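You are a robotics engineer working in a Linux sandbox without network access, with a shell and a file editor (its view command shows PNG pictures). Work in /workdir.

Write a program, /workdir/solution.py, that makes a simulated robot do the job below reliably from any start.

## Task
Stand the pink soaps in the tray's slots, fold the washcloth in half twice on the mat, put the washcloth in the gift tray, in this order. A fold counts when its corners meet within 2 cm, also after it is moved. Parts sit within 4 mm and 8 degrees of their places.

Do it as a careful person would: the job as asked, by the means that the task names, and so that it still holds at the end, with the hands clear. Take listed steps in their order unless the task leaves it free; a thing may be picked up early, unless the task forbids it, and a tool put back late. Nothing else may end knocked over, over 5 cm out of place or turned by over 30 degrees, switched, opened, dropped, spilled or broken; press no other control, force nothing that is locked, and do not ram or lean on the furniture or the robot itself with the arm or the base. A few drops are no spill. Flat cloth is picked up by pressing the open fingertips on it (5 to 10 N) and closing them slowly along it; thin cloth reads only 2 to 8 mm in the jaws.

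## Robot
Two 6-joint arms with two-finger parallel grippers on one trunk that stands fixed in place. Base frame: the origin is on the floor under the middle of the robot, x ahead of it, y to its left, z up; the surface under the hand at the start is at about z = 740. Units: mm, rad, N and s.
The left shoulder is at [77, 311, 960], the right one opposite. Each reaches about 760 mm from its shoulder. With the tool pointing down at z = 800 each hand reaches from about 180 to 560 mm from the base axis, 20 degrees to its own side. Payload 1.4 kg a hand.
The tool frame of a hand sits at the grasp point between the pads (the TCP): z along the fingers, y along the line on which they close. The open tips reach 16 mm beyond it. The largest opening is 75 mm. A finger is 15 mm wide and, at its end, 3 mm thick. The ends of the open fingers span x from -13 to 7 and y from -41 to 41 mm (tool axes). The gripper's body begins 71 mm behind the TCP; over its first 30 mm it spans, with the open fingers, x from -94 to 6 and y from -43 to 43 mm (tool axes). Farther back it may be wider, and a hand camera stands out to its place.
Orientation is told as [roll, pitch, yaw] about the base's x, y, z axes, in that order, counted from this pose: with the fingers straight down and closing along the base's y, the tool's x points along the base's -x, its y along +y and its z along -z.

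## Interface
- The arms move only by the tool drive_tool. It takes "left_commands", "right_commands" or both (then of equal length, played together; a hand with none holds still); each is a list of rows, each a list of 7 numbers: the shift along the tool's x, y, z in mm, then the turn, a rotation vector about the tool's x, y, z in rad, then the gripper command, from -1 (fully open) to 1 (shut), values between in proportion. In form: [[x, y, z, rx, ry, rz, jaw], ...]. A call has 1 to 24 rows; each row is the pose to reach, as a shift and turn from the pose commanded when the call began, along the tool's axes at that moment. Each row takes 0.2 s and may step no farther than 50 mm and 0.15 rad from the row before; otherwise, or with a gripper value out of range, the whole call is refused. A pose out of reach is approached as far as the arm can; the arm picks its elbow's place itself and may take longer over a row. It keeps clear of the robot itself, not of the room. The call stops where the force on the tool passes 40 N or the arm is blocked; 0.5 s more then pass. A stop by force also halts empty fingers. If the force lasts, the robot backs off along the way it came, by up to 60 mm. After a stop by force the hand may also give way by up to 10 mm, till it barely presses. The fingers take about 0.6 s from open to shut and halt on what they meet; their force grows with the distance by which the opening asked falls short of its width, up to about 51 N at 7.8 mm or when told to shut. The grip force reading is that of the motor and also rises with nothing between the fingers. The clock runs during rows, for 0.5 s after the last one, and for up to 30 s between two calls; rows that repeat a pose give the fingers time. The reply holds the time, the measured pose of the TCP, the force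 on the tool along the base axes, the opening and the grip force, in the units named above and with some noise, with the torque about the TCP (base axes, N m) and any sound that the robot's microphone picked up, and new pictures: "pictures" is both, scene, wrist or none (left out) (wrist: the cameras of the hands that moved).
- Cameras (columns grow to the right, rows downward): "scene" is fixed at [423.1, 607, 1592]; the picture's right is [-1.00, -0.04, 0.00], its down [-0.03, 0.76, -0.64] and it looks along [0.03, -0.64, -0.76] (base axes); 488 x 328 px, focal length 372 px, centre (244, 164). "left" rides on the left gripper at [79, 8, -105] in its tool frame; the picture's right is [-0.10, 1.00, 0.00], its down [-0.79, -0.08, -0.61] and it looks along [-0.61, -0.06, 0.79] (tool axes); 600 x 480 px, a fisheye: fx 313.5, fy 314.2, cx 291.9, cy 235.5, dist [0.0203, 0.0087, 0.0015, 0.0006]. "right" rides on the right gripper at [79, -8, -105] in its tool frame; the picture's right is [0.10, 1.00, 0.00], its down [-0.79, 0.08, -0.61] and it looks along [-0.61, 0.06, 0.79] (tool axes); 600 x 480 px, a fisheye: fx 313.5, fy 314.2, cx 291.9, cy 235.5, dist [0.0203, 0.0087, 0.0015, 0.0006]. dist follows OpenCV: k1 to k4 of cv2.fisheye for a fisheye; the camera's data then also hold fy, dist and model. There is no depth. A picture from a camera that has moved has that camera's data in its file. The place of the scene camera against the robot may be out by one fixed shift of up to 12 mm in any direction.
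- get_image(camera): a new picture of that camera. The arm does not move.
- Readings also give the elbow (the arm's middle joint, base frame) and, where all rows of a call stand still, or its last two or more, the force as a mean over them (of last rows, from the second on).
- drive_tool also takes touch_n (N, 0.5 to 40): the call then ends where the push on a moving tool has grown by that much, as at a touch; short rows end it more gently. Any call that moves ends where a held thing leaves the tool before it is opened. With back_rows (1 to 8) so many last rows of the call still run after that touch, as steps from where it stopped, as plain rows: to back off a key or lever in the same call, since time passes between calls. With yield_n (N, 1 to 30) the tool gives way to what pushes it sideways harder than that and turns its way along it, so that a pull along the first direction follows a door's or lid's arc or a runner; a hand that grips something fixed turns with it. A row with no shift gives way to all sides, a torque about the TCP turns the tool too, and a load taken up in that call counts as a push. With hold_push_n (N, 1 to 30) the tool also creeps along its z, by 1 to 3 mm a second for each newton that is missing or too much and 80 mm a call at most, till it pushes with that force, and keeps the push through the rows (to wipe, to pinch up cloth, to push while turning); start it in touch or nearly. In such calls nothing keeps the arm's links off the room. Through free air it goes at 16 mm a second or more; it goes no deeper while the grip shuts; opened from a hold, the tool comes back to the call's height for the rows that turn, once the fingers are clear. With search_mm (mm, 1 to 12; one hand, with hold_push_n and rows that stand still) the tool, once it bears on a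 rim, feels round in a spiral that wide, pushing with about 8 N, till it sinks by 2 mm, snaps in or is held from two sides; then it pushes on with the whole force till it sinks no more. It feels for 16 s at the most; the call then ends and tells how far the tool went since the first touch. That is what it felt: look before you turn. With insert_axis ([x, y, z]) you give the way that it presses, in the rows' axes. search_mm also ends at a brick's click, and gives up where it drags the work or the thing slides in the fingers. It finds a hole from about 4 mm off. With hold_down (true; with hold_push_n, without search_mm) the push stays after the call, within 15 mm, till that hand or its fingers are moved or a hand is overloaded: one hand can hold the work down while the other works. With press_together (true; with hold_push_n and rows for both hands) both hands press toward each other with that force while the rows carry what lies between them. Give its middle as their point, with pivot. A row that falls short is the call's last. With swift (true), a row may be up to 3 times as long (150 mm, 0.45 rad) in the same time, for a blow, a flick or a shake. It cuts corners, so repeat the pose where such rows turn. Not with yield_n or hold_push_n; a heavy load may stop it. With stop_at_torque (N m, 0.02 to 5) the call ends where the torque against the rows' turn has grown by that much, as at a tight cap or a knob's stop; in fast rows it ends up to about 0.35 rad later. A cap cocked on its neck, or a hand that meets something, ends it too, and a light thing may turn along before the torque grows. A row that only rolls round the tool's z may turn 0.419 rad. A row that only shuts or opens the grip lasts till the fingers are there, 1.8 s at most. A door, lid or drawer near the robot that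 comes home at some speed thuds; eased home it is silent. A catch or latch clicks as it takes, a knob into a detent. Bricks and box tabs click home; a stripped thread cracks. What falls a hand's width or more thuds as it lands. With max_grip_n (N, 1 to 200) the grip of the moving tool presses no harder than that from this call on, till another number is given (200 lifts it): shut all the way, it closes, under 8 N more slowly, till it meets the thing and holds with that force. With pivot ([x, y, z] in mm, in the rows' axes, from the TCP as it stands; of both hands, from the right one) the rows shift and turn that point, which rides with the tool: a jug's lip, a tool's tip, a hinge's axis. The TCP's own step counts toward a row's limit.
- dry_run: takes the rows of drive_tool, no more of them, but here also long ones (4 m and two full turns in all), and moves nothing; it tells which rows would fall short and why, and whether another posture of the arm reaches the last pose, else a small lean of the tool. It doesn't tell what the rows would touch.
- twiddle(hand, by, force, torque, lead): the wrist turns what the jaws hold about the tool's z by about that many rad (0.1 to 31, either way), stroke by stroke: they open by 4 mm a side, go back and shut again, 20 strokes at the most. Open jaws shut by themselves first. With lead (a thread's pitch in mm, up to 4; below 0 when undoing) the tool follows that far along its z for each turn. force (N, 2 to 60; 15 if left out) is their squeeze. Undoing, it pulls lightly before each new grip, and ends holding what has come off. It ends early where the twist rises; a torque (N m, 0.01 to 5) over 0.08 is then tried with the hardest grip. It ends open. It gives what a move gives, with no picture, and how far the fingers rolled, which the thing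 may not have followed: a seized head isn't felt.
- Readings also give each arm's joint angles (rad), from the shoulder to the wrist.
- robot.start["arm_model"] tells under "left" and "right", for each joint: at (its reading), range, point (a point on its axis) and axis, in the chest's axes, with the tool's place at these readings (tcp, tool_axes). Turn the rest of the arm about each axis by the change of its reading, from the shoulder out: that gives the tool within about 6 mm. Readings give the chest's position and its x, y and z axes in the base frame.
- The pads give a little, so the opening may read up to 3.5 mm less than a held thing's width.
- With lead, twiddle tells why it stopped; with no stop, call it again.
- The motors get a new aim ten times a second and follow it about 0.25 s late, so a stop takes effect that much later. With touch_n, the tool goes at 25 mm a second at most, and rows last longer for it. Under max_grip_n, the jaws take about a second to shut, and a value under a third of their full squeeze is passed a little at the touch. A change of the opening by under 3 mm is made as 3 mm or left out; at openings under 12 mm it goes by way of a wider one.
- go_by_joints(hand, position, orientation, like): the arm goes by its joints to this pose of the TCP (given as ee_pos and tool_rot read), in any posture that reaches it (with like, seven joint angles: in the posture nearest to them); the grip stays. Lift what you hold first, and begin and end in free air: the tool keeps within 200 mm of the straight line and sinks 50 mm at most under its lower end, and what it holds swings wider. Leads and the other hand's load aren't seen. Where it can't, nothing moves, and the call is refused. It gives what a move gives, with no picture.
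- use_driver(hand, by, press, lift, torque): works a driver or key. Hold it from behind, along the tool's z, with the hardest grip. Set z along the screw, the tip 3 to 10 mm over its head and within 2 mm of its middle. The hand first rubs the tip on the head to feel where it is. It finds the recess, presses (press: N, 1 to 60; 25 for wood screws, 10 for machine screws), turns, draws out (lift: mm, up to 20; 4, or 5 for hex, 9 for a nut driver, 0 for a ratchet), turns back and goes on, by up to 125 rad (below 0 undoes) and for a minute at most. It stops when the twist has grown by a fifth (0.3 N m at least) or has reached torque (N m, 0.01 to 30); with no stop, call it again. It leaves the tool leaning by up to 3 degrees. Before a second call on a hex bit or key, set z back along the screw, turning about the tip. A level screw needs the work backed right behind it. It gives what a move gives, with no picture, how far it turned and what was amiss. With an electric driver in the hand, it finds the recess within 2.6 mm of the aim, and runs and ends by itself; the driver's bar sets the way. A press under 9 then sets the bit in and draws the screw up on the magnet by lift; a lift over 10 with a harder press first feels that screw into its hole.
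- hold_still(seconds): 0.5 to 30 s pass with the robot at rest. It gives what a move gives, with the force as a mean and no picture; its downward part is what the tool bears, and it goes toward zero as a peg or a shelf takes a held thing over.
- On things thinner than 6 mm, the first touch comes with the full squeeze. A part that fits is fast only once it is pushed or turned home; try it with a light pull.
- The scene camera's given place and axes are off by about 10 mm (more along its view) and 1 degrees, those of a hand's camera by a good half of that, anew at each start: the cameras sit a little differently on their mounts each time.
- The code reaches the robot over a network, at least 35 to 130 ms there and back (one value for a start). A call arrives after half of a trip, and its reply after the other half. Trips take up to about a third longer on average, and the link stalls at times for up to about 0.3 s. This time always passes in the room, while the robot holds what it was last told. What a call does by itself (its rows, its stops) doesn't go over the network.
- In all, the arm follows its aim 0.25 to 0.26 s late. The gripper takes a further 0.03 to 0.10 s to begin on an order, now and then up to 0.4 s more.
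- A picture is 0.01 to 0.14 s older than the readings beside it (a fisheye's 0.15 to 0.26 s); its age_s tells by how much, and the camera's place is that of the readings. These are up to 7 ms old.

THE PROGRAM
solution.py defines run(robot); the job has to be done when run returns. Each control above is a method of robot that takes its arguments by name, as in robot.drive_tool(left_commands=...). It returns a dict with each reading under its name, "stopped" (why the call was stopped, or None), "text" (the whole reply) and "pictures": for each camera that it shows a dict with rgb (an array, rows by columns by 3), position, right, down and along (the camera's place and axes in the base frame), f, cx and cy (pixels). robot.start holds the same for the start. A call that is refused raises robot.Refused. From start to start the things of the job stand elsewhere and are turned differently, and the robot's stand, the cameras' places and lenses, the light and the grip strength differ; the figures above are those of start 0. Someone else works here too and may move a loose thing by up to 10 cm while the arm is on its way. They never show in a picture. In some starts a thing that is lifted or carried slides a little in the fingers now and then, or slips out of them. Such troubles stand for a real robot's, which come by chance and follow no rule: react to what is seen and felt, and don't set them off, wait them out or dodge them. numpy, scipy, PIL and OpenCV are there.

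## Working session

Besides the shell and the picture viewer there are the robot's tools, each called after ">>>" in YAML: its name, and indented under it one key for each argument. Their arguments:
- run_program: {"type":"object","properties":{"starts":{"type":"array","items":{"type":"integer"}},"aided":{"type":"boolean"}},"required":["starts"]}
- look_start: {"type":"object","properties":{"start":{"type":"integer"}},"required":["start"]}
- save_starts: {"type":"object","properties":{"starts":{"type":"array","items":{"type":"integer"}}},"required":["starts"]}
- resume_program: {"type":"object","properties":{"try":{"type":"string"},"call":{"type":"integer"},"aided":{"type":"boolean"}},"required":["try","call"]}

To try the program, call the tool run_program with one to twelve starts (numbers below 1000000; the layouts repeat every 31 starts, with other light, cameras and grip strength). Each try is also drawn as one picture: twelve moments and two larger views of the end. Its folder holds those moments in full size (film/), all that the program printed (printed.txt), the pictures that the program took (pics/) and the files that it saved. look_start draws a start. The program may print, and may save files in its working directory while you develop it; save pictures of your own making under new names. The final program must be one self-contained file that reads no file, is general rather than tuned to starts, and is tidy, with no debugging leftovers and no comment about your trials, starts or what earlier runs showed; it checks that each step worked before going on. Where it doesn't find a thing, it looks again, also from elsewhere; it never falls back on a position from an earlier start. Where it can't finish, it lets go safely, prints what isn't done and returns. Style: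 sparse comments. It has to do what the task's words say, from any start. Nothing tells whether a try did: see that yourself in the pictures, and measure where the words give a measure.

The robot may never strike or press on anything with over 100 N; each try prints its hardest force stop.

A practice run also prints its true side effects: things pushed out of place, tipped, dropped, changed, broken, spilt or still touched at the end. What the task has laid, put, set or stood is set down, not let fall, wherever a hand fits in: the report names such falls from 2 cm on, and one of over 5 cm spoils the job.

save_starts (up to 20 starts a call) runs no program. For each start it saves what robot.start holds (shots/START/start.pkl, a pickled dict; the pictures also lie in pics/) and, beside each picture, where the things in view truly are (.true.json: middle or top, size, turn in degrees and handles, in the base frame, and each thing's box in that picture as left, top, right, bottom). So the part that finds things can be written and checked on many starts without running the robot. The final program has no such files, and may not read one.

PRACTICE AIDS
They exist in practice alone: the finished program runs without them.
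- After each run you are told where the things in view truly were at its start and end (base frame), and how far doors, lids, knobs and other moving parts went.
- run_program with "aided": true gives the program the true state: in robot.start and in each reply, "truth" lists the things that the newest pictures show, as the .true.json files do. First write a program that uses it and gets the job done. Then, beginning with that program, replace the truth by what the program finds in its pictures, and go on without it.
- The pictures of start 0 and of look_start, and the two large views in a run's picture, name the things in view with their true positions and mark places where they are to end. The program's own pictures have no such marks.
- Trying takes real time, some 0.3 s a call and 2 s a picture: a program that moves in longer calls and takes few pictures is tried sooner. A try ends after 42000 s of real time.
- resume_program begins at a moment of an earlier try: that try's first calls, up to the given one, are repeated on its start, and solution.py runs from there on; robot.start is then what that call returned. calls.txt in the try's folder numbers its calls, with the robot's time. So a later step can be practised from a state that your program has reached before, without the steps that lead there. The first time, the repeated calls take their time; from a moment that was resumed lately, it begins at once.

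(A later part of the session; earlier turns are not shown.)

```bash
cd /workdir && sed -n 183,216p src/c_robot.py; cat src/e_cloth_sight.py src/f_cloth_plan.py
```

```text
        (a, first), (b, second) = (arm.body(joints.get(arm, arm.q)) for arm in self.arms)
        some = (first > 0) | (np.arange(len(first)) % 8 == 3), (second > 0) | (np.arange(len(second)) % 8 == 3)
        apart = norm(a[..., some[0], None, :] - b[..., None, some[1], :])
        return (apart - np.maximum(first[some[0], None], 8) - np.maximum(second[some[1]], 8)).min((-1, -2))

    def call(self, control, **arguments):
        reply = getattr(self.robot, control)(**arguments)
        _T['n'] += 1; _T['t'] = reply.get('time_s', _T['t']); _T['truth'] = reply.get('truth') or _T.get('truth')  #dev
        if reply['stopped'] or 'reach' in reply['text'] or 'sound' in reply['text'] or 'heard' in reply['text']: note('  !', [l for l in reply['text'].split('\n') if not l.startswith(('left_', 'right_', 'chest', 'time', 'left joints', 'right joints'))])  #dev
        if "left_ee_pos" in reply:
            for arm in self.arms:
                arm.read(reply)
        return reply

    def play(self, paths, jaws=None, pushes=None, **options):
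        """Play rows of joint angles. Openings and pushes are given for each row, or reached evenly. False if stopped."""
        count = len(next(iter(paths.values())))
        rows = {}
        for arm, path in paths.items():
            jaw, push = (jaws or {}).get(arm, arm.jaw), np.asarray((pushes or {}).get(arm, arm.push), float)
            rows[arm] = list(zip(path, jaw if np.ndim(jaw) else np.linspace(arm.jaw, jaw, count + 1)[1:],
                                 push if push.ndim > 1 else np.linspace(arm.push, push, count + 1)[1:]))
        for part in np.array_split(np.arange(count), np.ceil(count / 24)):
            origins = {arm: arm.aim for arm in paths}
            commands = {arm.name + "_commands": [arm.row(origins[arm], *rows[arm][i]) for i in part] for arm in paths}
            if self.call("drive_tool", **commands, **options)["stopped"]:
                for arm in paths:
                    arm.restart()
                return False
        return True

    def stay(self, arms, rows, jaws=None, pushes=None, **options):
        return self.play({arm: [arm.goal] * rows for arm in arms}, jaws, pushes, **options)

# ---------------------------------------------------------------- seeing the cloth
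# A frame of the cloth is [x, y, heading, hand]; hand is 1, or -1 where its y axis is mirrored.
# A stop of the fingers is [x, y, z, the heading along which they close].

CLOTH_HALF = 137.75
LAYER = 6.0


def direction(angle):
    return np.stack([np.cos(angle), np.sin(angle)], -1)


def placed(frames, stops, z=MAT_Z):
    """Stops that are given in the cloth's frame, in the base frame; for one frame or many."""
    x, y, turn, hand = np.moveaxis(np.asarray(frames, float), -1, 0)[..., None]
    a, b, height, closing = np.asarray(stops, float).T
    c, s = np.cos(turn), np.sin(turn)
    return np.stack(np.broadcast_arrays(x + c * a - s * hand * b, y + s * a + c * hand * b, z + height, turn + hand * closing), -1)


def moved(frames, along=0.0, across=0.0, turn=0.0, hand=1):
    """Frames shifted along their own axes, turned and mirrored."""
    stop = placed(frames, [[along, across, 0, turn]])[..., 0, :]
    return np.stack([stop[..., 0], stop[..., 1], stop[..., 3], np.asarray(frames)[..., 3] * hand], -1)


def rim(half, step=8.0, inset=10.0):
    """Stops round a rectangle, heading out of it; and for each the side that it is on."""
    stops = []
    for side in range(4):
        out, reach, span = direction(side * np.pi / 2), half[side % 2], half[1 - side % 2] - inset
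        stops += [[*(reach * out + t * out[::-1] * [-1, 1]), 0, side * np.pi / 2] for t in np.linspace(-span, span, int(2 * span / step) + 1)]
    return np.array(stops), np.round(np.array(stops)[:, 3] / (np.pi / 2)).astype(int)


class Outline:
    """The cloth as seen from above in some views, at the height of its edges."""

    def __init__(self, views, near, z):
        self.grid, self.z = Grid(near, np.array([320, 320]), 1.25), z
        points = self.grid.points(z)
        seen = np.array([view.look_up(view.open, points) for view in views]) > 0.99
        share = np.where(seen, [view.look_up(view.yellow(), points) for view in views], 1).min(0) * seen.any(0)
        labels, count = ndimage.label(cv2.morphologyEx((share > 0.5).astype(np.uint8), cv2.MORPH_OPEN, disc(2)))
        if count == 0:
            raise Surprise("the washcloth was not found")
        self.mask = ndimage.binary_fill_holes(labels == np.bincount(labels.ravel())[1:].argmax() + 1)
        self.depth = ndimage.distance_transform_edt(self.mask) * self.grid.step
        self.area = self.mask.sum() * self.grid.step ** 2
        self.centre = self.grid.xy[self.mask].mean(0)
        contour = max(cv2.findContours(self.mask.astype(np.uint8), cv2.RETR_EXTERNAL, cv2.CHAIN_APPROX_NONE)[0], key=len)[:, 0, ::-1]
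        self.whole = ndimage.minimum_filter(seen.any(0), 7, mode="constant")[tuple(contour.T)].mean() > 0.99
        contour = ndimage.gaussian_filter1d(self.grid.place(contour), 1.5, axis=0, mode="wrap")
        length = np.r_[0, np.cumsum(norm(np.diff(contour, axis=0)))]
        self.contour = np.array([np.interp(np.arange(0, length[-1]), length, axis) for axis in contour.T]).T

    def beyond(self, stops, reach=30.0):
        """How far beyond each stop, along its heading, the cloth ends."""
        steps = np.arange(0.25 - reach, reach, 0.5)[:, None]
        return 0.5 * self.grid.read(self.mask, stops[:, None, :2] + steps * direction(stops[:, 3])[:, None]).sum(1) - reach

    def fit(self, frame, stops):
        """The frame in which the stops lie on the outline, and how far that is from each."""
        slopes = np.c_[direction(stops[:, 3]), stops[:, 0] * np.sin(stops[:, 3]) - stops[:, 1] * np.cos(stops[:, 3])]
        for scale in (20, 10, 5, 3, 2, 2):
            miss = self.beyond(placed(frame, stops))
            weights = 1 / np.sqrt(1 + (miss / scale) ** 2)
            frame = moved(frame, *np.linalg.lstsq(slopes * weights[:, None], miss * weights, rcond=1e-4)[0])
        return frame, self.beyond(placed(frame, stops))

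    def bounding_frame(self):
        centre, _, turn = cv2.minAreaRect(self.contour.astype(np.float32))
        return np.array([*centre, np.radians(turn), 1])

    def corners(self):
        """What may be corners of the cloth: place, heading into the cloth and doubt, the likeliest first."""
        def chord(first, last):
            return np.roll(self.contour, -last, axis=0) - np.roll(self.contour, -first, axis=0)

        def between(a, b):
            return np.abs(wrap(heading(a) - heading(b)))

        ahead, behind = unit(chord(6, 26)), unit(chord(-6, -26))
        inward = unit(ahead + behind)
        bend = sum(between(chord(6 * s, 20 * s), chord(20 * s, 42 * s)) for s in (1, -1))
        blunt = np.abs(between(chord(0, 9), chord(0, -9)) - between(ahead, behind))
        doubt = 2 * np.abs(between(ahead, behind) - np.pi / 2) + 0.7 * bend + 1.5 * blunt
        doubt[self.grid.read(self.depth, self.contour + 25 * inward) < 9] = np.inf
        best = np.nonzero((doubt == ndimage.minimum_filter1d(doubt, 61, mode="wrap")) & (doubt < 3.5))[0]
        return [(self.contour[i], heading(inward[i]), doubt[i]) for i in best[np.argsort(doubt[best])]]

    def agrees_with(self, view):
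        """Whether a later view shows the cloth in the same place."""
        points = self.grid.points(self.z)
        there = (self.depth > 8) & view.sees(points)
        return there.sum() < 300 or view.look_up(np.maximum(view.yellow(), 1 - view.lit), points)[there].mean() > 0.93


# ---------------------------------------------------------------- planning the hands' ways with the cloth

LEANS = np.radians(np.arange(-20, 61, 10))


class Grip:
    """A way of taking cloth. The fingers are set down `opening` apart, press with `force` and shut on `layers`.

    With a tilt, the outer finger stands lower, on the mat, and sweeps the cloth's end up to the inner one.
    The hand may take so many `turns` about the vertical, and `stiffness` is the cost of twisting what it holds.
    """

    def __init__(self, opening, force, tilt, layers, turns=2, stiffness=8.0):
        self.opening, self.force, self.tilt, self.layers = opening, force, tilt, layers
        self.turn, self.lean = np.array(list(itertools.product(np.arange(turns) * 2 * np.pi / turns, LEANS))).T
        self.change = stiffness * (3 * wrap(self.turn - self.turn[:, None]) ** 2 + (self.lean - self.lean[:, None]) ** 2)

    def postures(self, stops):
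        """For each way of holding the hand, the stops as rows of x, y, z, yaw, lean and roll."""
        x, y, z, closing = np.moveaxis(stops, -1, 0)[..., None, :]
        turn, lean = self.turn[:, None], self.lean[:, None]
        return np.stack(np.broadcast_arrays(x, y, z, closing + turn - np.pi / 2, lean, -self.tilt * np.cos(turn)), -1)

    def opened(self, row, width):
        """The row from which the fingers, at that width, shut onto the given one."""
        if not self.tilt:
            return row
        out = -np.sign(row[5]) * direction(row[3] + np.pi / 2)
        return row + np.r_[out * (max(width, 8) / 2 - 4), np.sin(self.tilt) * max(width, 8) / 2, 0, 0, 0]


CORNER_GRIP = Grip(45, 7, 0.0, 1, turns=12, stiffness=0.08)
EDGE_GRIP = Grip(45, 7, 0.0, 1)
END_GRIP = Grip(62, 8, 0.14, 2)
STACK_GRIP = Grip(75, 10, 0.2, 4)


def fingers_at(rows):
    """The tool's poses with the lowest edge of the shut fingertips at these rows."""
    R = rot_z(rows[..., 3]) @ rot_x(rows[..., 5]) @ rot_y(-rows[..., 4]) @ TOOL_DOWN
    return rows[..., :3] - turned(R, FINGERTIP) + 7.5 * np.abs(R[..., 2:, 0]) * UP, R


def raised(row, by):
    return row + np.r_[by * UP, 0, 0, 0]


def in_between(rows, count=4):
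    marks = np.linspace(0, len(rows) - 1, count * (len(rows) - 1) + 1)
    return np.array([np.interp(marks, np.arange(len(rows)), column) for column in rows.T]).T


class Task:
    """What one hand is to do: take the cloth and lift it through some stops, then lead it through others."""

    def __init__(self, arm, grip, take, lead):
        self.arm, self.grip = arm, grip
        self.take, self.lead = grip.postures(take), grip.postures(lead)
        self.take_costs, self.lead_costs = self.strain(self.take), self.strain(self.lead)

    def strain(self, rows):
        margin = self.arm.margin(fingers_at(rows)).min(-1)
        return np.where(margin > 0.06, 0.5 * self.grip.lean ** 2 + 4 * np.maximum(0.35 - margin, 0), np.inf)

    def cost(self):
        return ((self.take_costs[..., :, None] + self.grip.change).min(-2) + self.lead_costs).min(-1)

    def routes(self, rig, things, count):
        """The easiest routes that are in reach and clear of things: cost, rows and joint angles."""
        arm, grip, found = self.arm, self.grip, []
        costs = self.take_costs[:, None] + grip.change + self.lead_costs
        for _ in range(12 * count):
            take, lead = np.unravel_index(costs.argmin(), costs.shape)
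            if len(found) == count or costs[take, lead] > 6:
                break
            rows = np.vstack([self.take[take], self.lead[lead]])
            bearing = np.unwrap(heading(rows[:, :2] - arm_base(arm.side)[:2]))
            rows[:, 3] = bearing + wrap(rows[:, 3] - bearing)
            start = grip.opened(rows[0], grip.opening)
            q = arm.joints(fingers_at(np.vstack([raised(start, 70), start, in_between(rows), raised(rows[-1], 70)])))
            fine = joint_margin(q) > 0.03
            if fine.all():
                centres, radii = arm.body(q, grip.opening)
                fine = rig.room((centres + np.where(radii > 0, 0, 18)[:, None] * UP, radii), things) > 4
                fine &= rig.room((centres, radii), things, floor=0) > 4
            if fine.all():
                found.append((costs[take, lead], rows, q))
                costs[np.ix_(grip.turn == grip.turn[take], grip.turn == grip.turn[lead])] += 0.3
            if not fine[:2].all():
                costs[take] = np.inf
            if not fine[-4:].all():
                costs[:, lead] = np.inf
            costs[take, lead] = np.inf
        return found


def plan_tasks(rig, tasks, things):
    """The easiest routes for one hand or for two at once: their cost and each arm's rows; None if there are none."""
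    choices = [task.routes(rig, things, 1 if len(tasks) == 1 else 8) for task in tasks]
    for choice in sorted(itertools.product(*choices), key=lambda routes: sum(route[0] for route in routes)):
        joints = {task.arm: route[2] for task, route in zip(tasks, choice)}
        if rig.gap({**{arm: rig.rest_joints(arm) for arm in rig.arms}, **joints}).min() > 22:
            return sum(route[0] for route in choice), {task.arm: route[1] for task, route in zip(tasks, choice)}
    return None


def best_plan(rig, options, costs, tasks_for, things, tries=25):
    """Of the cheapest options, the first that the hands can carry out: the option and their rows; None if none."""
    for index in np.argsort(costs)[:tries]:
        plan = plan_tasks(rig, tasks_for(options[index]), things) if np.isfinite(costs[index]) else None
        if plan:
            note('  plan', options[index], 'cost', costs[index], plan[0], [(a.name, np.degrees(r[[0, -1], 3:5]).round().tolist()) for a, r in plan[1].items()])  #dev
            return options[index], plan[1]
    return None


def corner_stops(corner, lift):
    place, inward, _ = corner
    return placed([*place, inward, 1], [[30, 0, 0, 0], [30, 0, lift, 0]])


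def spreading(arm, corner, flat):
    """A corner's way while the cloth is hung up by two and laid out along the frame's x axis."""
    way = [(-92, 104, 275), (-86, 104, 190), (-10, 104, 118), (80, 106, 40), (112, 110, 14)]
    return Task(arm, CORNER_GRIP, corner_stops(corner, 110), placed(flat, [(x, arm.side * y, z, -arm.side * 0.75 * np.pi) for x, y, z in way]))


def dragging(arm, corner, frame, lift):
    """The way of a part of the cloth by which one hand draws the rest along the frame's x axis."""
    way = [(130 - lift, lift), (140 - 0.5 * lift, 0.5 * lift), (150, 14)]
    return Task(arm, CORNER_GRIP, corner_stops(corner, min(lift, 110)), placed(frame, [(x, 0, z, np.pi) for x, z in way]))


def first_fold(arm, flat, half):
    """Lifted by the ends of its middle line, the cloth hangs doubled; it is laid along the frame's x axis."""
    y = arm.side * (CLOTH_HALF - 18)
    way = [(-57, 150), (-47, 115), (-17, 90), (33, 50), (58, 12)]
    return Task(arm, EDGE_GRIP, placed(flat, [(-FIRST_FOLD_OFFSET, y, z, 0) for z in (0, 150)]), placed(half, [(x, y, z, 0) for x, z in way]))


def second_fold(arm, half):
    """The end on the frame's y axis is carried over in an arc onto the other."""
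    arc = [(4 + 86 * np.cos(t), 86 * np.sin(t)) for t in np.radians([25, 55, 90, 125, 150])]
    stops = placed(half, [(-8, y, z, np.pi / 2) for y, z in [(CLOTH_HALF - 44, 0)] + arc + [(-SECOND_FOLD_LANDING, 26)]])
    return Task(arm, END_GRIP, stops[..., :2, :], stops[..., 2:, :])


def into_tray(arm, quarter, bed, z):
    """The stack hangs from the end with its corners, which is on the frame's -y side, and is laid into the tray."""
    take = placed(quarter, [(-13, y, height, -np.pi / 2) for y, height in ((-12, 0), (-6, 50), (14, 150))])
    lead = placed(bed, [(-13, y, height, -np.pi / 2) for y, height in ((55, 147), (45, 100), (15, 60), (-20, 25), (-20, 8))], z)
    return Task(arm, STACK_GRIP, take, lead)


FIRST_FOLD_OFFSET = 4.0
SECOND_FOLD_LANDING = 89.0
```

```bash
cd /workdir && cat src/g_cloth.py dev/hooks.py dev/lib.py dev/mock.py dev/build.py
```

```text
# ---------------------------------------------------------------- the cloth

FLAT, HALF, QUARTER = np.array([1, 1]) * CLOTH_HALF, np.array([0.5, 1]) * CLOTH_HALF, np.array([0.5, 0.5]) * CLOTH_HALF


class Washcloth:
    """Spreads the washcloth, folds it twice and lays it in the tray."""

    def __init__(self, rig, soaps):
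        self.rig, self.soaps = rig, soaps
        self.random = np.random.default_rng(0)

    def things(self):
        tray = self.soaps.tray
        walls = [((x, 0), (3, TRAY_HALF[1])) for x in (-127, 59)] + [((0, y), (TRAY_HALF[0], 3)) for y in (-101, 101)] + [((93, 0), (37, TRAY_HALF[1]))]
        boxes = [Box(compose(tray, (np.array([*middle, TRAY_HEIGHT / 2]), np.eye(3))), [*half, TRAY_HEIGHT / 2]) for middle, half in walls]
        return boxes + self.soaps.heaps[1:] + [Box(slot_pose(tray, i), SOAP_HALF) for i in self.soaps.filled]

    def look(self, near, radius, z):
        """The cloth's outline; it is sought within a radius of a place, then wherever it seems to be."""
        rig = self.rig
        for attempt in range(4):
            if near is None or attempt == 2:
                rig.park(*rig.arms)
                near = Outline([rig.scene_view()], rig.mat[0], z).centre
            arm = min(rig.arms, key=lambda arm: norm(near - arm_base(arm.side)[:2]) - 60 * (arm is rig.right))
            rig.park(rig.other(arm))
            views = rig.look(arm, at_height(near, z), 170 + radius, 3, radius)
            outline = Outline(views, near, z)
            keep_views('cloth', views, near, z, truth('washcloth'), rig.mat, self.soaps.tray)  #dev
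            note('look', arm.name, outline.centre, int(outline.area), outline.whole, [c[2] for c in outline.corners()], cloth_truth(rig))  #dev
            snap_outline(outline, views)  #dev
            if outline.whole:
                break
            near, radius = outline.centre, min(radius + 40, 220)
        return outline

    def room_for(self, frames, half):
        """For a rectangle in each frame: how far it keeps from other things and the bench's ends, and how far it is off the mat."""
        points = placed(frames, np.vstack([rim(half, 30, 0)[0], np.zeros(4)]))[..., :3]
        x, y, _ = np.moveaxis(to_local(self.rig.mat, points), -1, 0)
        gaps = [thing.gap(points + 8 * UP) for thing in [tray_box(self.soaps.tray)] + self.soaps.heaps[1:]]
        room = np.min(gaps + [x - BENCH_FRONT + 18, y - BENCH_RIGHT], axis=0).min(-1)
        return room, np.maximum(np.maximum(np.abs(x), np.abs(y)) - MAT_HALF, 0).max(-1)

    def places(self, half, reach, step):
        """Frames on and about the mat in which a rectangle has room, and what speaks against each."""
        span = np.arange(-reach, reach + 1, step)
        x, y, turn = np.array(list(itertools.product(span, span, np.arange(24) * np.pi / 12))).T
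        frames = np.c_[to_world(self.rig.mat, np.c_[x, y, 0 * x])[:, :2], turn + heading(self.rig.mat[1][:, 0]), np.ones(len(x))]
        room, off_mat = self.room_for(frames, half)
        return frames[room > 15], (np.maximum(45 - room, 0) / 15)[room > 15], off_mat[room > 15]

    def plan_spreading(self, corners):
        """Lay the cloth out by two corners, where it can then be folded."""
        rig = self.rig
        frames, cramped, off_mat = self.places(FLAT, 140, 20)
        keep = np.argsort(cramped + off_mat / 40)[:500]
        frames, costs = np.vstack([frames[keep], moved(frames[keep], hand=-1)]), np.tile((cramped + off_mat / 40)[keep], 2)
        costs += sum(first_fold(arm, frames, frames).take_costs.min(-1) for arm in rig.arms)
        frames, costs = frames[np.argsort(costs)[:300]], np.sort(costs)[:300]
        plans = []
        for pair in (corners, corners[::-1]):
            def tasks(flat):
                return [spreading(arm, corner, flat) for arm, corner in zip(rig.arms, pair)]

            swing = np.abs(wrap(heading(pair[0][0] - pair[1][0]) - frames[:, 2] - frames[:, 3] * np.pi / 2))
            plans.append((costs + sum(task.cost() for task in tasks(frames)) + np.where(swing < 2, 0.2 * swing, np.inf), tasks, pair))
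        for total, tasks, pair in sorted(plans, key=lambda plan: plan[0].min()):
            plan = best_plan(rig, frames, total, lambda flat: [spreading(arm, corner, flat) for arm, corner in zip(rig.arms, pair)], self.things(), 8)
            if plan:
                return plan
        return None

    def plan_dragging(self, corner, outline, lift):
        """Draw the cloth onto the mat by one corner."""
        frames, cramped, off_mat = self.places(np.array([160, 100]), 80, 20)
        away = np.abs(wrap(frames[:, 2] - heading(corner[0] - outline.centre)))
        costs = cramped + off_mat / 40 + 0.6 * away + self.random.uniform(0, 0.5, len(frames))
        frames, costs = frames[np.argsort(costs)[:300]], np.sort(costs)[:300]
        options = np.vstack([np.c_[frames, np.full(len(frames), i)] for i in (0, 1)])
        costs = np.concatenate([costs + dragging(arm, corner, frames, lift).cost() for arm in self.rig.arms])
        return best_plan(self.rig, options, costs, lambda option: [dragging(self.rig.arms[int(option[4])], corner, option[:4], lift)], self.things())

    def beds(self, hand):
        """The frames in which the folded cloth fits into the tray."""
        tray = self.soaps.tray
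        centre = to_world(tray, [BED_X, 0, 0])[:2]
        askew = np.tile([0, -0.12, 0.12], 4)
        turns = heading(tray[1][:, 0]) + np.repeat(np.arange(4), 3) * np.pi / 2 + askew
        return np.array([[*centre, turn, hand] for turn in turns]), 4 * np.abs(askew)

    def bed_z(self):
        return self.soaps.tray[0][2] + TRAY_FLOOR

    def finishing_costs(self, halves):
        """What it costs to make the second fold in these frames with each arm, and to put the cloth in the tray."""
        rig, costs = self.rig, np.zeros(len(halves))
        for hand in (-1, 1):
            some = halves[:, 3] == hand
            if some.any():
                beds, askew = self.beds(hand)
                quarters = moved(halves[some], across=-CLOTH_HALF / 2)
                costs[some] = (into_tray(rig.right, quarters[:, None], beds, self.bed_z()).cost() + askew).min(-1)
        return np.array([costs + second_fold(arm, halves).cost() for arm in rig.arms])

    def plan_first_fold(self, flats):
        rig = self.rig
        frames, cramped, off_mat = self.places(HALF, 100, 20)
        keep = np.argsort(cramped + off_mat / 10)[:700]
        frames, costs = frames[keep], (cramped + off_mat / 10)[keep]
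        costs += np.min([self.finishing_costs(moved(frames, hand=hand)).min(0) for hand in (-1, 1)], axis=0)
        options, totals = [], []
        for flat in flats:
            halves = moved(frames, hand=flat[3])
            swing = np.abs(wrap(halves[:, 2] - flat[2]))
            options.append(np.c_[halves, np.tile(flat, (len(halves), 1))])
            totals.append(costs + sum(first_fold(arm, flat, halves).cost() for arm in rig.arms) + np.where(swing < 1, 0.5 * swing, np.inf)
                          + norm(halves[:, :2] - flat[:2]) / 300)
        return best_plan(rig, np.vstack(options), np.concatenate(totals), lambda o: [first_fold(arm, o[4:], o[:4]) for arm in rig.arms], self.things())

    def plan_second_fold(self, half):
        halves = np.array([half, moved(half, hand=-1)])
        options = np.array([[*frame, i] for i in (0, 1) for frame in halves])
        return best_plan(self.rig, options, self.finishing_costs(halves).ravel(), lambda o: [second_fold(self.rig.arms[int(o[4])], o[:4])], self.things())

    def plan_into_tray(self, quarter):
        arm = self.rig.right
        beds, askew = self.beds(quarter[3])
        costs = into_tray(arm, quarter, beds, self.bed_z()).cost() + askew
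        return best_plan(self.rig, beds, costs, lambda bed: [into_tray(arm, quarter, bed, self.bed_z())], self.things())

    def take(self, grip, routes, outline):
        """Press the open fingers on the cloth at the start of their routes and shut them."""
        rig, arms = self.rig, list(routes)

        def poses(width, height=0.0):
            return {arm: fingers_at(raised(grip.opened(routes[arm][0], width), height)) for arm in arms}

        rig.park(*[arm for arm in rig.arms if arm not in routes])
        rig.swing({arm: arm.joints(pose) for arm, pose in poses(grip.opening, 70).items()}, {arm: grip.opening for arm in arms})
        if outline and not all(outline.agrees_with(rig.view(arm)) for arm in arms):
            raise Surprise("the washcloth is no longer where it was")
        rig.settle(poses(grip.opening, 10 + LAYER * grip.layers), 1.5)
        rig.follow({arm: [pose] for arm, pose in poses(grip.opening, 2).items()}, 12)
        press = {arm: -grip.force * UP for arm in arms}
        rig.stay(arms, 2, pushes=press, max_grip_n=200)
        note('pressed', *[(arm.tip - fingers_at(grip.opened(routes[arm][0], grip.opening))[0] - arm.pose[1] @ FINGERTIP, arm.force) for arm in arms])  #dev
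        widths = [*np.linspace(grip.opening, 14, 4)[1:], 0, 0]
        if not rig.play({arm: [arm.joints(poses(width)[arm], arm.way[0]) for width in widths] for arm in arms}, {arm: widths for arm in arms}):
            rig.stay(arms, 3, {arm: [0] * 3 for arm in arms}, {arm: -0.5 * grip.force * UP for arm in arms})
        note('shut', *[(arm.width, arm.tip - poses(0)[arm][0] - arm.pose[1] @ FINGERTIP) for arm in arms], cloth_truth(rig))  #dev
        if min(arm.width for arm in arms) < 1.8:
            self.let_go(arms, grip.opening)
            raise Surprise("the fingers missed the washcloth")

    def lead(self, routes, step=20.0):
        """Follow the routes to their ends, whether or not the cloth keeps up."""
        rig = self.rig
        rig.stay(list(routes), 1, pushes={arm: np.zeros(3) for arm in routes})
        ahead = {arm: in_between(rows, 3)[1:] for arm, rows in routes.items()}
        for _ in range(4):
            if rig.follow({arm: zip(*fingers_at(rows)) for arm, rows in ahead.items()}, step):
                break
            reached = np.argmin(sum(norm(rows[:, :3] - arm.tip) for arm, rows in ahead.items()))
            ahead = {arm: rows[min(reached + 1, len(rows) - 1):] for arm, rows in ahead.items()}
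        note('led', *[(arm.width, arm.tip - routes[arm][-1, :3]) for arm in routes], cloth_truth(rig))  #dev

    def let_go(self, arms, opening):
        rig = self.rig
        rig.stay(arms, 3, {arm: [opening] * 3 for arm in arms}, {arm: np.zeros(3) for arm in arms})
        rig.follow({arm: [shifted(arm.target, 70 * UP)] for arm in arms})

    def handle(self, grip, routes, outline, opening=45):
        self.take(grip, routes, outline)
        self.lead(routes)
        self.let_go(list(routes), opening)


import pickle, os, time
np.set_printoptions(precision=2,suppress=True,linewidth=220)
_T={'t':0.0,'n':0,'k':0}
def note(*a):
    s=' '.join(f'{x:.2f}' if isinstance(x,(float,np.floating)) else str(x) for x in a)
    if '/runs/' in os.getcwd():
        with open('log.txt','a') as f: f.write(f"[{_T['n']} {_T['t']:.0f}s] {s}\n")
    else: print(s)
def keep(name,obj):
    if '/runs/' in os.getcwd():
        _T['k']+=1
        with open(f"k{_T['k']:03d}_{name}.pkl",'wb') as f: pickle.dump(obj,f)
def bgr(view): return np.clip(view.rgb[:,:,::-1]*190/view.level,0,255).astype(np.uint8)
def show_fit(fit,k=2,crop=False):
    out=[]
    for v in dict.fromkeys(m[0] for m in fit.marks):
        im=cv2.resize(bgr(v),None,fx=k,fy=k,interpolation=cv2.INTER_CUBIC)
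        for m in fit.marks:
            if m[0] is not v: continue
            for a,b,f in zip(*m[1:]):
                if np.abs(a).max()>2000: continue
                cv2.circle(im,tuple(np.int32((a*k+(k-1)/2)*8)),7,(0,255,0) if f else (255,80,0),-1,cv2.LINE_AA,3)
                if f: cv2.circle(im,tuple(np.int32((b*k+(k-1)/2)*8)),5,(0,0,255),-1,cv2.LINE_AA,3)
        if crop:
            P=np.vstack([m[1] for m in fit.marks if m[0] is v]); c=np.int32((P.min(0)+P.max(0))/2*k); r=int(crop*k)
            c=np.clip(c,0,im.shape[1::-1]); im=np.pad(im,((r,r),(r,r),(0,0)))[c[1]:c[1]+2*r,c[0]:c[0]+2*r]
        out.append(im)
    return out
def snap(name,im):
    if '/runs/' in os.getcwd():
        _T['k']+=1; cv2.imwrite(f"d{_T['k']:03d}_{name}.jpg",im,[cv2.IMWRITE_JPEG_QUALITY,88])
def calibrated(robot):
    rig=Rig(robot); key='/workdir/ck/cal_%s.pkl'%('_'.join('%.1f'%v for v in rig.scene_pose[0]))
    if os.path.exists(key):
        d=pickle.load(open(key,'rb'))
        for a in rig.arms: a.__dict__.update(d[a.name])
        rig.scene_pose,rig.scene_white,mat=d['scene']; rig.mat=mat
        for a in rig.arms:
            if robot.start[a.name+'_gripper_force']>15: a.jaw=0
        if robot.start['time_s']<1: rig.stay(rig.arms,2,{a:75 for a in rig.arms}); rig.park(*rig.arms)
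    else:
        Survey(rig).run(); mat=rig.mat
        d={a.name:{k:getattr(a,k) for k in ('errors','white','hidden','tips','mounts')} for a in rig.arms}; d['scene']=(rig.scene_pose,rig.scene_white,mat)
        pickle.dump(d,open(key,'wb'))
    return rig,mat
def truth(name,key=None):
    return [t for t in (_T.get('truth') or []) if t['name']==name and (key is None or key in t)]
def shot(rig,tag,cams=('scene','left','right')):
    ims=[]
    for c in cams[::-1]:
        im=rig.picture(c)['rgb'][:,:,::-1]
        if c=='scene': im=cv2.resize(im[40:,90:400],None,fx=480/288,fy=480/288,interpolation=cv2.INTER_CUBIC)[:480]
        else: im=im[:400,60:540]; im=np.pad(im,((0,80),(0,0),(0,0)))
        ims.append(np.clip(im*(200/np.percentile(im,90)),0,255).astype(np.uint8))
    im=np.ascontiguousarray(np.hstack(ims[::-1])); cv2.putText(im,tag,(5,20),0,0.7,(0,0,255),2); snap(tag,im)
    t=truth('washcloth')
    note(tag,*[(a.name[0],np.round(a.pose[0]).astype(int).tolist(),round(a.width,1),np.round(a.force).astype(int).tolist()) for a in rig.arms],*([np.int32(t[0]['own_corners']).tolist(),t[0].get('lies_open'),t[0].get('top_z')] if t else []))
def snap_fit(tag,fit,crop=False,k=2):
    if _T.get('fits'):
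        ims=show_fit(fit,k,crop); h=max(i.shape[0] for i in ims); im=np.hstack([np.pad(i,((0,h-i.shape[0]),(0,0),(0,0))) for i in ims])
        cv2.putText(im,'%s %d/%d'%(tag,fit.support,fit.in_sight),(5,20),0,0.6,(0,0,255),2); snap(tag,im); _T.setdefault('ims',[]).append(im)
def keep_views(tag,views,*more): keep(tag,([v.source for v in views],*more))
def show_pose(p): return np.r_[p[0],np.degrees(heading(p[1][:,0]))]
def diff(a,b): return np.r_[to_local(b,a[0]),np.degrees(rotvec(b[1].T@a[1]))]
_MATS=[[x,y,0] for x in (388,438,488) for y in (-90,-40,10)]+[[423,-338,0],[387,-303,0]]
def true_corners(rig,fresh=True):
    if not _T.get('truth'): return None
    if fresh: rig.picture('scene')
    t=truth('washcloth')
    if not t: return None
    off=at_height(rig.mat[0]-min(_MATS,key=lambda p:norm(p-at_height(rig.mat[0],0))),0)
    return np.array(t[0]['own_corners'])+off
def cloth_truth(rig):
    C=true_corners(rig)
    if C is None: return ''
    fr=_T.get('frame')
    if fr is not None:
        D=C[:,:2]-fr[:2]; u=direction(fr[2]); C=np.c_[D@u,fr[3]*(D@(u[::-1]*[-1,1])),C[:,2]]
    return 'C '+' '.join('(%.0f,%.0f,%.0f)'%(c[0],c[1],c[2]-MAT_Z) for c in C)+' span %.0f'%max(norm((a-b)[:2]) for a in C for b in C)
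def outline_picture(o,views):
    pts=o.grid.points(o.z); ims=[]
    for v in views:
        im=np.ascontiguousarray(v.look_up(bgr(v),pts))
        cv2.polylines(im,[np.int32((o.contour-o.grid.origin)/o.grid.step)[:,::-1]],True,(255,0,0),1)
        for p,h,d in o.corners():
            a=np.int32((p-o.grid.origin)/o.grid.step)[::-1]; cv2.circle(im,tuple(map(int,a)),4,(0,0,255),1)
        im=np.ascontiguousarray(im[::-1,::-1])
        for p,h,d in o.corners():
            a=np.array(o.grid.shape)[::-1]-np.int32((p-o.grid.origin)/o.grid.step)[::-1]; cv2.putText(im,'%.1f'%d,(int(a[0])+5,int(a[1])),0,0.5,(0,0,255),1)
        ims.append(im[66:-66,66:-66])
    return np.hstack(ims)
def snap_outline(o,views): snap('outline',outline_picture(o,views))
def resumed(robot):
    rig,mat=calibrated(robot); soaps=Soaps(rig); key='/workdir/ck/tray_%s.pkl'%('_'.join('%.1f'%v for v in rig.scene_pose[0]))
    if os.path.exists(key): soaps.tray,soaps.filled,soaps.heaps=pickle.load(open(key,'rb'))
    else:
        t=[x for x in robot.start['truth'] if x['name']=='gift tray'][0]
        turn=[v for k,v in t.items() if 'turn' in k or 'yaw' in k][0]
        soaps.tray=(np.array(t.get('centre',t.get('top')),float),rot_z(np.radians(turn))); soaps.filled=[0,1,2,3]
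        soaps.take_stock(); pickle.dump((soaps.tray,soaps.filled,[h.__dict__|{'grid':h.grid.__dict__} for h in soaps.heaps]),open(key,'wb'))
    for i,h in enumerate(soaps.heaps):
        if isinstance(h,dict):
            g=Grid.__new__(Grid); g.__dict__.update(h['grid']); soaps.heaps[i]=Heap(g,h['mask'],h['top'])
    return rig,Washcloth(rig,soaps)
import glob,pickle,json,time,os,sys
for _f in sorted(glob.glob('/workdir/src/*.py')): exec(compile(open(_f).read(),_f,'exec'))
exec(compile(open('/workdir/dev/hooks.py').read(),'hooks','exec'))
np.set_printoptions(precision=2,suppress=True,linewidth=220)
def things(s):
    o={}
    for c in ['scene','right','left']:
        for t in json.load(open(f'/workdir/shots/{s%31}/pics/000_{c}.true.json'))['things']: o[(t['name'],tuple(t.get('centre',t.get('top'))))]=t
    return list(o.values())
def sheet(ims,n,f=1.0,name='out/a.png'):
    h=max(i.shape[0] for i in ims); w=max(i.shape[1] for i in ims)
    ims=[np.pad(i if i.ndim==3 else np.dstack([i]*3),((0,h-i.shape[0]),(0,w-i.shape[1]),(0,0))) for i in ims]
    while len(ims)%n: ims.append(ims[0]*0)
    im=np.vstack([np.hstack(ims[i:i+n]) for i in range(0,len(ims),n)]).astype(np.uint8)
    cv2.imwrite('/workdir/'+name,cv2.resize(im,None,fx=f,fy=f,interpolation=cv2.INTER_AREA if f<1 else cv2.INTER_CUBIC))
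# python3 dev/mock.py exp/x.py [start]: runs an experiment against a kinematic dummy (pictures = those of the start) to catch crashes
exec(open('/workdir/dev/lib.py').read())
S=int(sys.argv[2]) if len(sys.argv)>2 else 0
st=pickle.load(open(f'/workdir/shots/{S}/start.pkl','rb'))
class Rb:
    start=st; rows=0
    def get_image(s,camera): return {'stopped':None,'text':'','pictures':st['pictures'],'truth':things(S)}
    def hold_still(s,**k): return {'stopped':None,'text':''}
    def drive_tool(s,**k):
        for n,v in k.items():
            if not n.endswith('commands'): continue
            v=np.array(v); d=np.diff(np.vstack([np.zeros(7),v]),axis=0); assert norm(d[:,:3]).max()<50 and norm(d[:,3:6]).max()<0.15 and len(v)<=24,(d)
        Rb.rows+=len(v)+2.5
        return {'stopped':None,'text':'','left_gripper_force':50,'right_gripper_force':50}
_p=Rig.play
def play(s,paths,*a,**k):
    r=_p(s,paths,*a,**k)
    for arm in paths: arm.q=arm.goal; arm.width=max(arm.jaw,5)
    return r
Rig.play=play
exec(open(sys.argv[1]).read())
if '-v' not in sys.argv: note=lambda *a:None
t=time.time(); run(Rb()); print('ok',time.time()-t,'sim s',Rb.rows*0.2)
import sys,glob,re
mode=sys.argv[1] if len(sys.argv)>1 else 'dev'
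parts=[open(f).read() for f in sorted(glob.glob('/workdir/src/*.py'))]
src=''.join(parts)
if mode=='final':
    src='\n'.join(l for l in src.split('\n') if not l.rstrip().endswith('#dev')).rstrip()+'\n'
else:
    src+='\n'+open('/workdir/dev/hooks.py').read()
    if mode!='dev': src+='\n'+open(mode).read()
compile(src,'solution.py','exec'); open('/workdir/solution.py','w').write(src)
```

```bash
cd /workdir && cat src/d_soaps.py
```

```text
# ---------------------------------------------------------------- planning the soaps' ways

HOVER = 60.0
SOAP_GRIP_N = 30
GRASP_KINDS = [(across, lean) for across in (0, 1) for lean in np.radians(np.arange(-50, 66, 5))]
STANDING_TWINS = rot_z(np.array([0, np.pi]))
LYING_TWINS = np.array([rot_y(a) @ twin for a in np.arange(4) * np.pi / 2 for twin in STANDING_TWINS])
NO_LOAD = np.zeros((0, 3))


def grasp_on_soap(across, lean):
    """The tool's pose in the soap's frame, with the fingers on its broad faces or across its width."""
    R = hand_turn(across * np.pi / 2, lean)
    return np.array([0, 0, 20.0]) - 9 * R[:, 2] * [1, 1, 0], R


def grasp_width(across):
    return 2 * SOAP_HALF[1 - across]


def slot_pose(tray, index):
    """Where a soap is when it stands in a slot."""
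    return compose(tray, (np.array([SLOT_X, SLOT_YS[index], TRAY_FLOOR + SOAP_HALF[2]]), np.eye(3)))


def tray_box(tray):
    return Box(compose(tray, (UP * TRAY_HEIGHT / 2, np.eye(3))), [*TRAY_HALF, TRAY_HEIGHT / 2])


def grasp_costs(rig, arm, places, twins, grasp, width, things):
    """How awkward a grasp is at each twin of each place of a soap."""
    p, R = np.array([place[0] for place in places]), np.array([place[1] for place in places])
    pose = compose((p[:, None], R[:, None] @ twins), grasp)
    low, high = (arm.joints(shifted(pose, z * UP)) for z in (0, HOVER))
    margin = np.minimum(joint_margin(low), joint_margin(high))
    costs, fine = np.full(margin.shape, np.inf), margin > 0.04
    if fine.any():
        centres, radii = arm.body(low[fine], width + 20, NO_LOAD)
        room = np.minimum(rig.room((centres + np.where(radii > 0, 0, 9)[:, None] * UP, radii), things),
                          rig.room(arm.body(high[fine], width + 20, NO_LOAD), things))
        cost = 0.6 * np.arccos(-grasp[1][2, 2]) ** 2 + 8 * np.maximum(0.3 - margin[fine], 0) + 0.4 * np.maximum(9 - room, 0)
        costs[fine] = np.where(room > 3, cost + width / 300, np.inf)
    return costs


def resting_places(mat, things):
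    """Free, level places on the bench where a soap can be stood on its way."""
    places = []
    for x, y in itertools.product(np.arange(-130, 240, 35), np.arange(-400, 300, 35)):
        centre, edge = to_world(mat, [x, y, 0]), max(abs(x), abs(y)) - MAT_HALF
        if abs(edge) > 32 and all(thing.gap(at_height(centre, 750)) > 52 for thing in things):
            centre[2] = (MAT_Z if edge < 0 else TABLE_Z) + SOAP_HALF[2]
            places += [(centre, rot_z(yaw)) for yaw in np.arange(6) * np.pi / 6]
    return places


class Ways:
    """The easiest ways into one slot, straight or by standing a soap down and taking it anew."""

    def __init__(self, rig, slot, things):
        self.rig, self.things = rig, things
        self.places = [slot] + resting_places(rig.mat, things)
        self.grasps = [(arm, grasp_on_soap(*kind), grasp_width(kind[0])) for arm in rig.arms for kind in GRASP_KINDS]
        costs = np.array([grasp_costs(rig, arm, self.places, STANDING_TWINS, *rest, things).min(1) for arm, *rest in self.grasps])
        self.from_place = np.r_[0.0, np.full(len(self.places) - 1, np.inf)]
        for _ in range(3):
            self.from_place[1:] = 2.0 + (costs[:, 1:] + (costs + self.from_place).min(1)[:, None]).min(0)
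        self.from_grasp = (costs + self.from_place).min(1)

    def pick(self, soap, things):
        """The whole cost, the arm, the twin of the soap's pose, the grasp on that and its width."""
        twins = STANDING_TWINS if abs(soap[1][2, 1]) < 0.7 else LYING_TWINS
        costs = np.array([grasp_costs(self.rig, arm, [soap], twins, *rest, things)[0] for arm, *rest in self.grasps])
        costs += self.from_grasp[:, None]
        index, twin = np.unravel_index(costs.argmin(), costs.shape)
        arm, grasp, width = self.grasps[index]
        return costs.min(), arm, (soap[0], soap[1] @ twins[twin]), grasp, width

    def place(self, arm, grasp, width):
        """Where to stand a soap that is held so, and whether that is the slot; None if nowhere."""
        costs = grasp_costs(self.rig, arm, self.places, STANDING_TWINS, grasp, width, self.things) + np.minimum(self.from_place, 50)[:, None]
        index, twin = np.unravel_index(costs.argmin(), costs.shape)
        centre, R = self.places[index]
        return ((centre, R @ STANDING_TWINS[twin]), index == 0) if np.isfinite(costs.min()) else None


# ---------------------------------------------------------------- the soaps

SLOT_DEPTH = TRAY_HEIGHT - TRAY_FLOOR
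SLOT_SEARCH = [(0, 0), (0, 0), (2.5, 0), (-2.5, 0), (0, 2), (0, -2), (5, 0), (-5, 0), (2.5, 2), (-2.5, -2), (2.5, -2), (-2.5, 2)]


class Soaps:
    """Stands the soaps in the tray's slots."""

    def __init__(self, rig):
        self.rig = rig
        self.tray, self.filled, self.loose, self.heaps = None, [], [], []
        self.held = self.grasp = None

    def run(self):
        surprises = 0
        self.take_stock()
        while len(self.filled) < len(SLOT_YS):
            try:
                self.advance()
                if len(self.filled) == len(SLOT_YS):
                    self.inspect_tray()
            except Surprise as surprise:
                note('SURPRISE', surprise)  #dev
                surprises += 1
                if surprises > 14:
                    raise Trouble(str(surprise))
                self.take_stock()

    def things(self, without=None):
        soaps = [slot_pose(self.tray, i) for i in self.filled] + [soap for soap in self.loose if soap is not without]
        return [tray_box(self.tray)] + self.heaps + [Box(soap, SOAP_HALF) for soap in soaps]

    def inspect_tray(self):
        """Find the tray and which of its slots are filled; gives the views taken."""
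        rig = self.rig
        rig.park(*rig.arms)
        views = [rig.scene_view()]
        first = find_tray(views, self.tray, self.filled)
        spots = [pose[0] for pose in (first and first.pose, self.tray) if pose]
        for spot in spots + [to_world(rig.mat, [x, -290, 0]) for x in (0, 150, -100)]:
            close = rig.look(rig.right, at_height(spot, 765), 320, 3, 140)
            views += close
            fit = find_tray(close, self.tray, self.filled) if close else None
            keep_views('tray', views, fit and fit.pose)  #dev
            if fit:
                snap_fit('tray', fit, 260, 1)  #dev
                self.tray = fit.pose
                self.filled = [i for i in range(len(SLOT_YS)) if self.slot_is_filled(close, i)]
                note('tray', show_pose(self.tray), fit.support, fit.in_sight, self.filled)  #dev
                rig.park(rig.right)
                return views
        raise Trouble("the tray was not found")

    def slot_is_filled(self, views, index):
        soap = slot_pose(self.tray, index)
        points = to_world(soap, np.array(list(itertools.product((-20, 0, 20), (-7, 7), (8, 22)))))[None]
        cover = hull(views, [soap_mask(view, norm(view.pose[0] - soap[0])) for view in views], points, 0.5).mean()
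        note('  slot cover', index, cover)  #dev
        return cover > 0.65

    def take_stock(self):
        rig = self.rig
        views = self.inspect_tray()
        wanted = len(SLOT_YS) - len(self.filled) - (self.held is not None)
        outlooks = [(rig.left, -80, 270), (rig.left, 90, 260), (rig.left, 0, 60), (rig.right, 120, -60), (rig.right, -80, -200), (rig.left, 0, 420)]
        for count, (arm, x, y) in enumerate(outlooks):
            rig.park(rig.other(arm))
            views += rig.look(arm, to_world(rig.mat, [x, y, 20]), 330, 2, 110)
            if count:
                self.loose = [soap for soap in find_soaps(views) if all(norm(soap[0] - slot_pose(self.tray, i)[0]) > 20 for i in self.filled)]
                if len(self.loose) >= wanted:
                    break
        keep_views('stock', views, self.tray, self.loose)  #dev
        self.heaps = [find_heap(views, [view.yellow() for view in views], 785),
                      find_heap(views, [cv2.morphologyEx(view.green(), cv2.MORPH_CLOSE, disc(12)) for view in views], 772)]

    def advance(self):
        """Bring one soap into a slot, or a step nearer to it."""
        rig = self.rig
        if not self.loose and self.held is None:
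            raise Surprise("no more soaps were found")
        empty = [i for i in range(len(SLOT_YS)) if i not in self.filled]
        for slot in sorted(empty, key=lambda i: -norm(slot_pose(self.tray, i)[0] - arm_base(-1))):
            ways = Ways(rig, slot_pose(self.tray, slot), self.things())
            if self.held is not None:
                break
            picks = [ways.pick(soap, self.things(soap)) for soap in self.loose]
            best = int(np.argmin([pick[0] for pick in picks]))
            if np.isfinite(picks[best][0]):
                note('PICK slot', slot, picks[best][0], picks[best][1].name, show_pose(picks[best][2]), picks[best][4], np.degrees(np.arccos(-picks[best][3][1][2, 2])))  #dev
                self.loose.pop(best)
                self.take(*picks[best][1:])
                ways.things = self.things()
                break
        else:
            raise Trouble("no soap can be brought to the slots that are still empty")
        arm, width, in_hand = self.held
        target = ways.place(arm, inverse(in_hand), width) or ways.place(arm, self.grasp, width)
        if target is None:
            raise Trouble("there is nowhere to stand the soap that is held")
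        note('PLACE', show_pose(target[0]), target[1])  #dev
        if target[1]:
            self.insert(target[0], slot)
        else:
            self.stand_down(target[0])

    def take(self, arm, soap, grasp, width):
        rig = self.rig
        rig.park(rig.other(arm))
        rig.swing({arm: arm.joints(shifted(compose(soap, grasp), HOVER * UP))}, {arm: width + 20})
        view = rig.view(arm)
        fit = fit_resting_soap([view], soap, 4, (14, 9, 6, 4, 3, 3))
        keep_views('hover', [view], soap)  #dev
        if fit is None or norm(fit.pose[0] - soap[0]) > 12:
            raise Surprise("a soap is no longer where it was")
        note('hover', diff(fit.pose, soap), fit.support, fit.in_sight, fit.cover)  #dev
        soap = fit.pose
        pose = compose(soap, grasp)
        rig.settle({arm: shifted(pose, 32 * UP)}, 1.5)
        if not rig.follow({arm: [pose]}, 14) or arm.pose[0][2] > pose[0][2] + 9:
            self.withdraw(arm, pose)
            raise Surprise("the fingers met something on the way to a soap")
        rig.stay([arm], 6, {arm: [0] * 6}, max_grip_n=SOAP_GRIP_N)
        note('gripped', arm.width, diff(arm.pose, pose))  #dev
        if abs(arm.width - width + 1) > 4:
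            rig.stay([arm], 3, {arm: min(arm.width + 20, FULL_OPENING)})
            self.withdraw(arm, pose)
            raise Surprise("the fingers missed a soap")
        self.grasp = grasp
        self.hold(arm, width, self.squared(compose(inverse(arm.pose), soap), grasp))
        self.withdraw(arm, pose)
        self.check_grip()

    @staticmethod
    def squared(in_hand, grasp):
        """A soap's pose in the hand once the fingers have centred it and turned it to their faces."""
        ideal = inverse(grasp)[1]
        return in_hand[0] * [1, 0, 1], rot_y(rotvec(in_hand[1] @ ideal.T)[1]) @ ideal

    def hold(self, arm, width, in_hand):
        self.held, arm.load = (arm, width, in_hand), Box(in_hand, SOAP_HALF).corners()

    def withdraw(self, arm, pose):
        self.rig.follow({arm: [shifted(pose, HOVER * UP)]}, 18, pushes={arm: np.zeros(3)})

    def check_grip(self):
        arm, width, _ = self.held
        if abs(arm.width - width + 1) > 4:
            self.held, arm.load = None, NO_LOAD
            self.rig.stay([arm], 3, {arm: FULL_OPENING})
            raise Surprise("a soap slipped out of the fingers")

    def measure_held(self):
        """Look at the soap in the hand; gives the view."""
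        self.check_grip()
        arm, width, in_hand = self.held
        view = self.rig.view(arm)
        keep_views('over', [view], arm.pose, in_hand, self.tray)  #dev
        fit = fit_held_soap(view, compose(arm.pose, in_hand), arm.pose)
        snap_fit('held', fit, 130)  #dev
        self.hold(arm, width, compose(inverse(arm.pose), fit.pose))
        return view

    def hover_over(self, target):
        """Carry the soap over a place and look at both."""
        arm, _, in_hand = self.held
        self.rig.swing({arm: arm.joints(shifted(compose(target, inverse(in_hand)), HOVER * UP))})
        return self.measure_held()

    def let_go(self, pose):
        arm, width, _ = self.held
        self.rig.stay([arm], 4, {arm: width + 14}, {arm: np.zeros(3)})
        self.held, arm.load = None, NO_LOAD
        self.withdraw(arm, pose)

    def stand_down(self, target):
        rig, arm = self.rig, self.held[0]
        view = self.hover_over(target)
        around = Grid(target[0], 30, 3).points(TABLE_Z + 2)
        if view.look_up((1 - view.plain()) * view.lit * view.open, around).mean() > 0.2:
            raise Surprise("something lies where a soap was to be stood")
        pose = compose(target, inverse(self.held[2]))
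        rig.follow({arm: [shifted(pose, 10 * UP)]}, 18)
        rig.follow({arm: [pose]}, 6, pushes={arm: -2.5 * UP})
        soap = compose(arm.pose, self.held[2])
        note('stood', diff(soap, target))  #dev
        self.let_go(pose)
        self.loose.append((at_height(soap[0], target[0][2]), rot_z(heading(soap[1][:, 0]))))

    def insert(self, target, slot):
        rig, arm = self.rig, self.held[0]
        model = functools.partial(tray_model, filled=self.filled)
        for offset in SLOT_SEARCH:
            view = self.hover_over(target)
            fit = Fit([view], model, self.tray, [4, 4, 1.5, 0.005, 0.005, 0.02], (10, 6, 4, 3, 3))
            snap_fit('slot', fit, False, 1)  #dev
            note('slot', offset, diff(fit.pose, self.tray), fit.support, fit.in_sight)  #dev
            if fit.support < max(25, 0.25 * fit.in_sight):
                raise Surprise("the tray is no longer where it was")
            place = compose(compose(fit.pose, compose(inverse(self.tray), target)), (np.array([*offset, 0.0]), np.eye(3)))
            pose = compose(place, inverse(self.held[2]))
            rig.settle({arm: shifted(pose, (SLOT_DEPTH + 5) * UP)}, 0.7, 4)
            entered = rig.follow({arm: [shifted(pose, (SLOT_DEPTH - 12) * UP)]}, 6) and arm.pose[0][2] < pose[0][2] + SLOT_DEPTH - 5.5
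            note('entering', diff(compose(arm.pose, self.held[2]), place), arm.force)  #dev
            if entered and rig.follow({arm: [pose]}, 6, pushes={arm: -3 * UP}) and arm.pose[0][2] < pose[0][2] + 6:
                note('seated', diff(compose(arm.pose, self.held[2]), place), arm.force)  #dev
                self.check_grip()
                self.let_go(pose)
                if not self.slot_is_filled([rig.view(arm)], slot):
                    raise Surprise("a soap did not stay in its slot")
                self.filled.append(slot)
                return
            self.withdraw(arm, pose)
        raise Surprise("a soap does not go into its slot")
```

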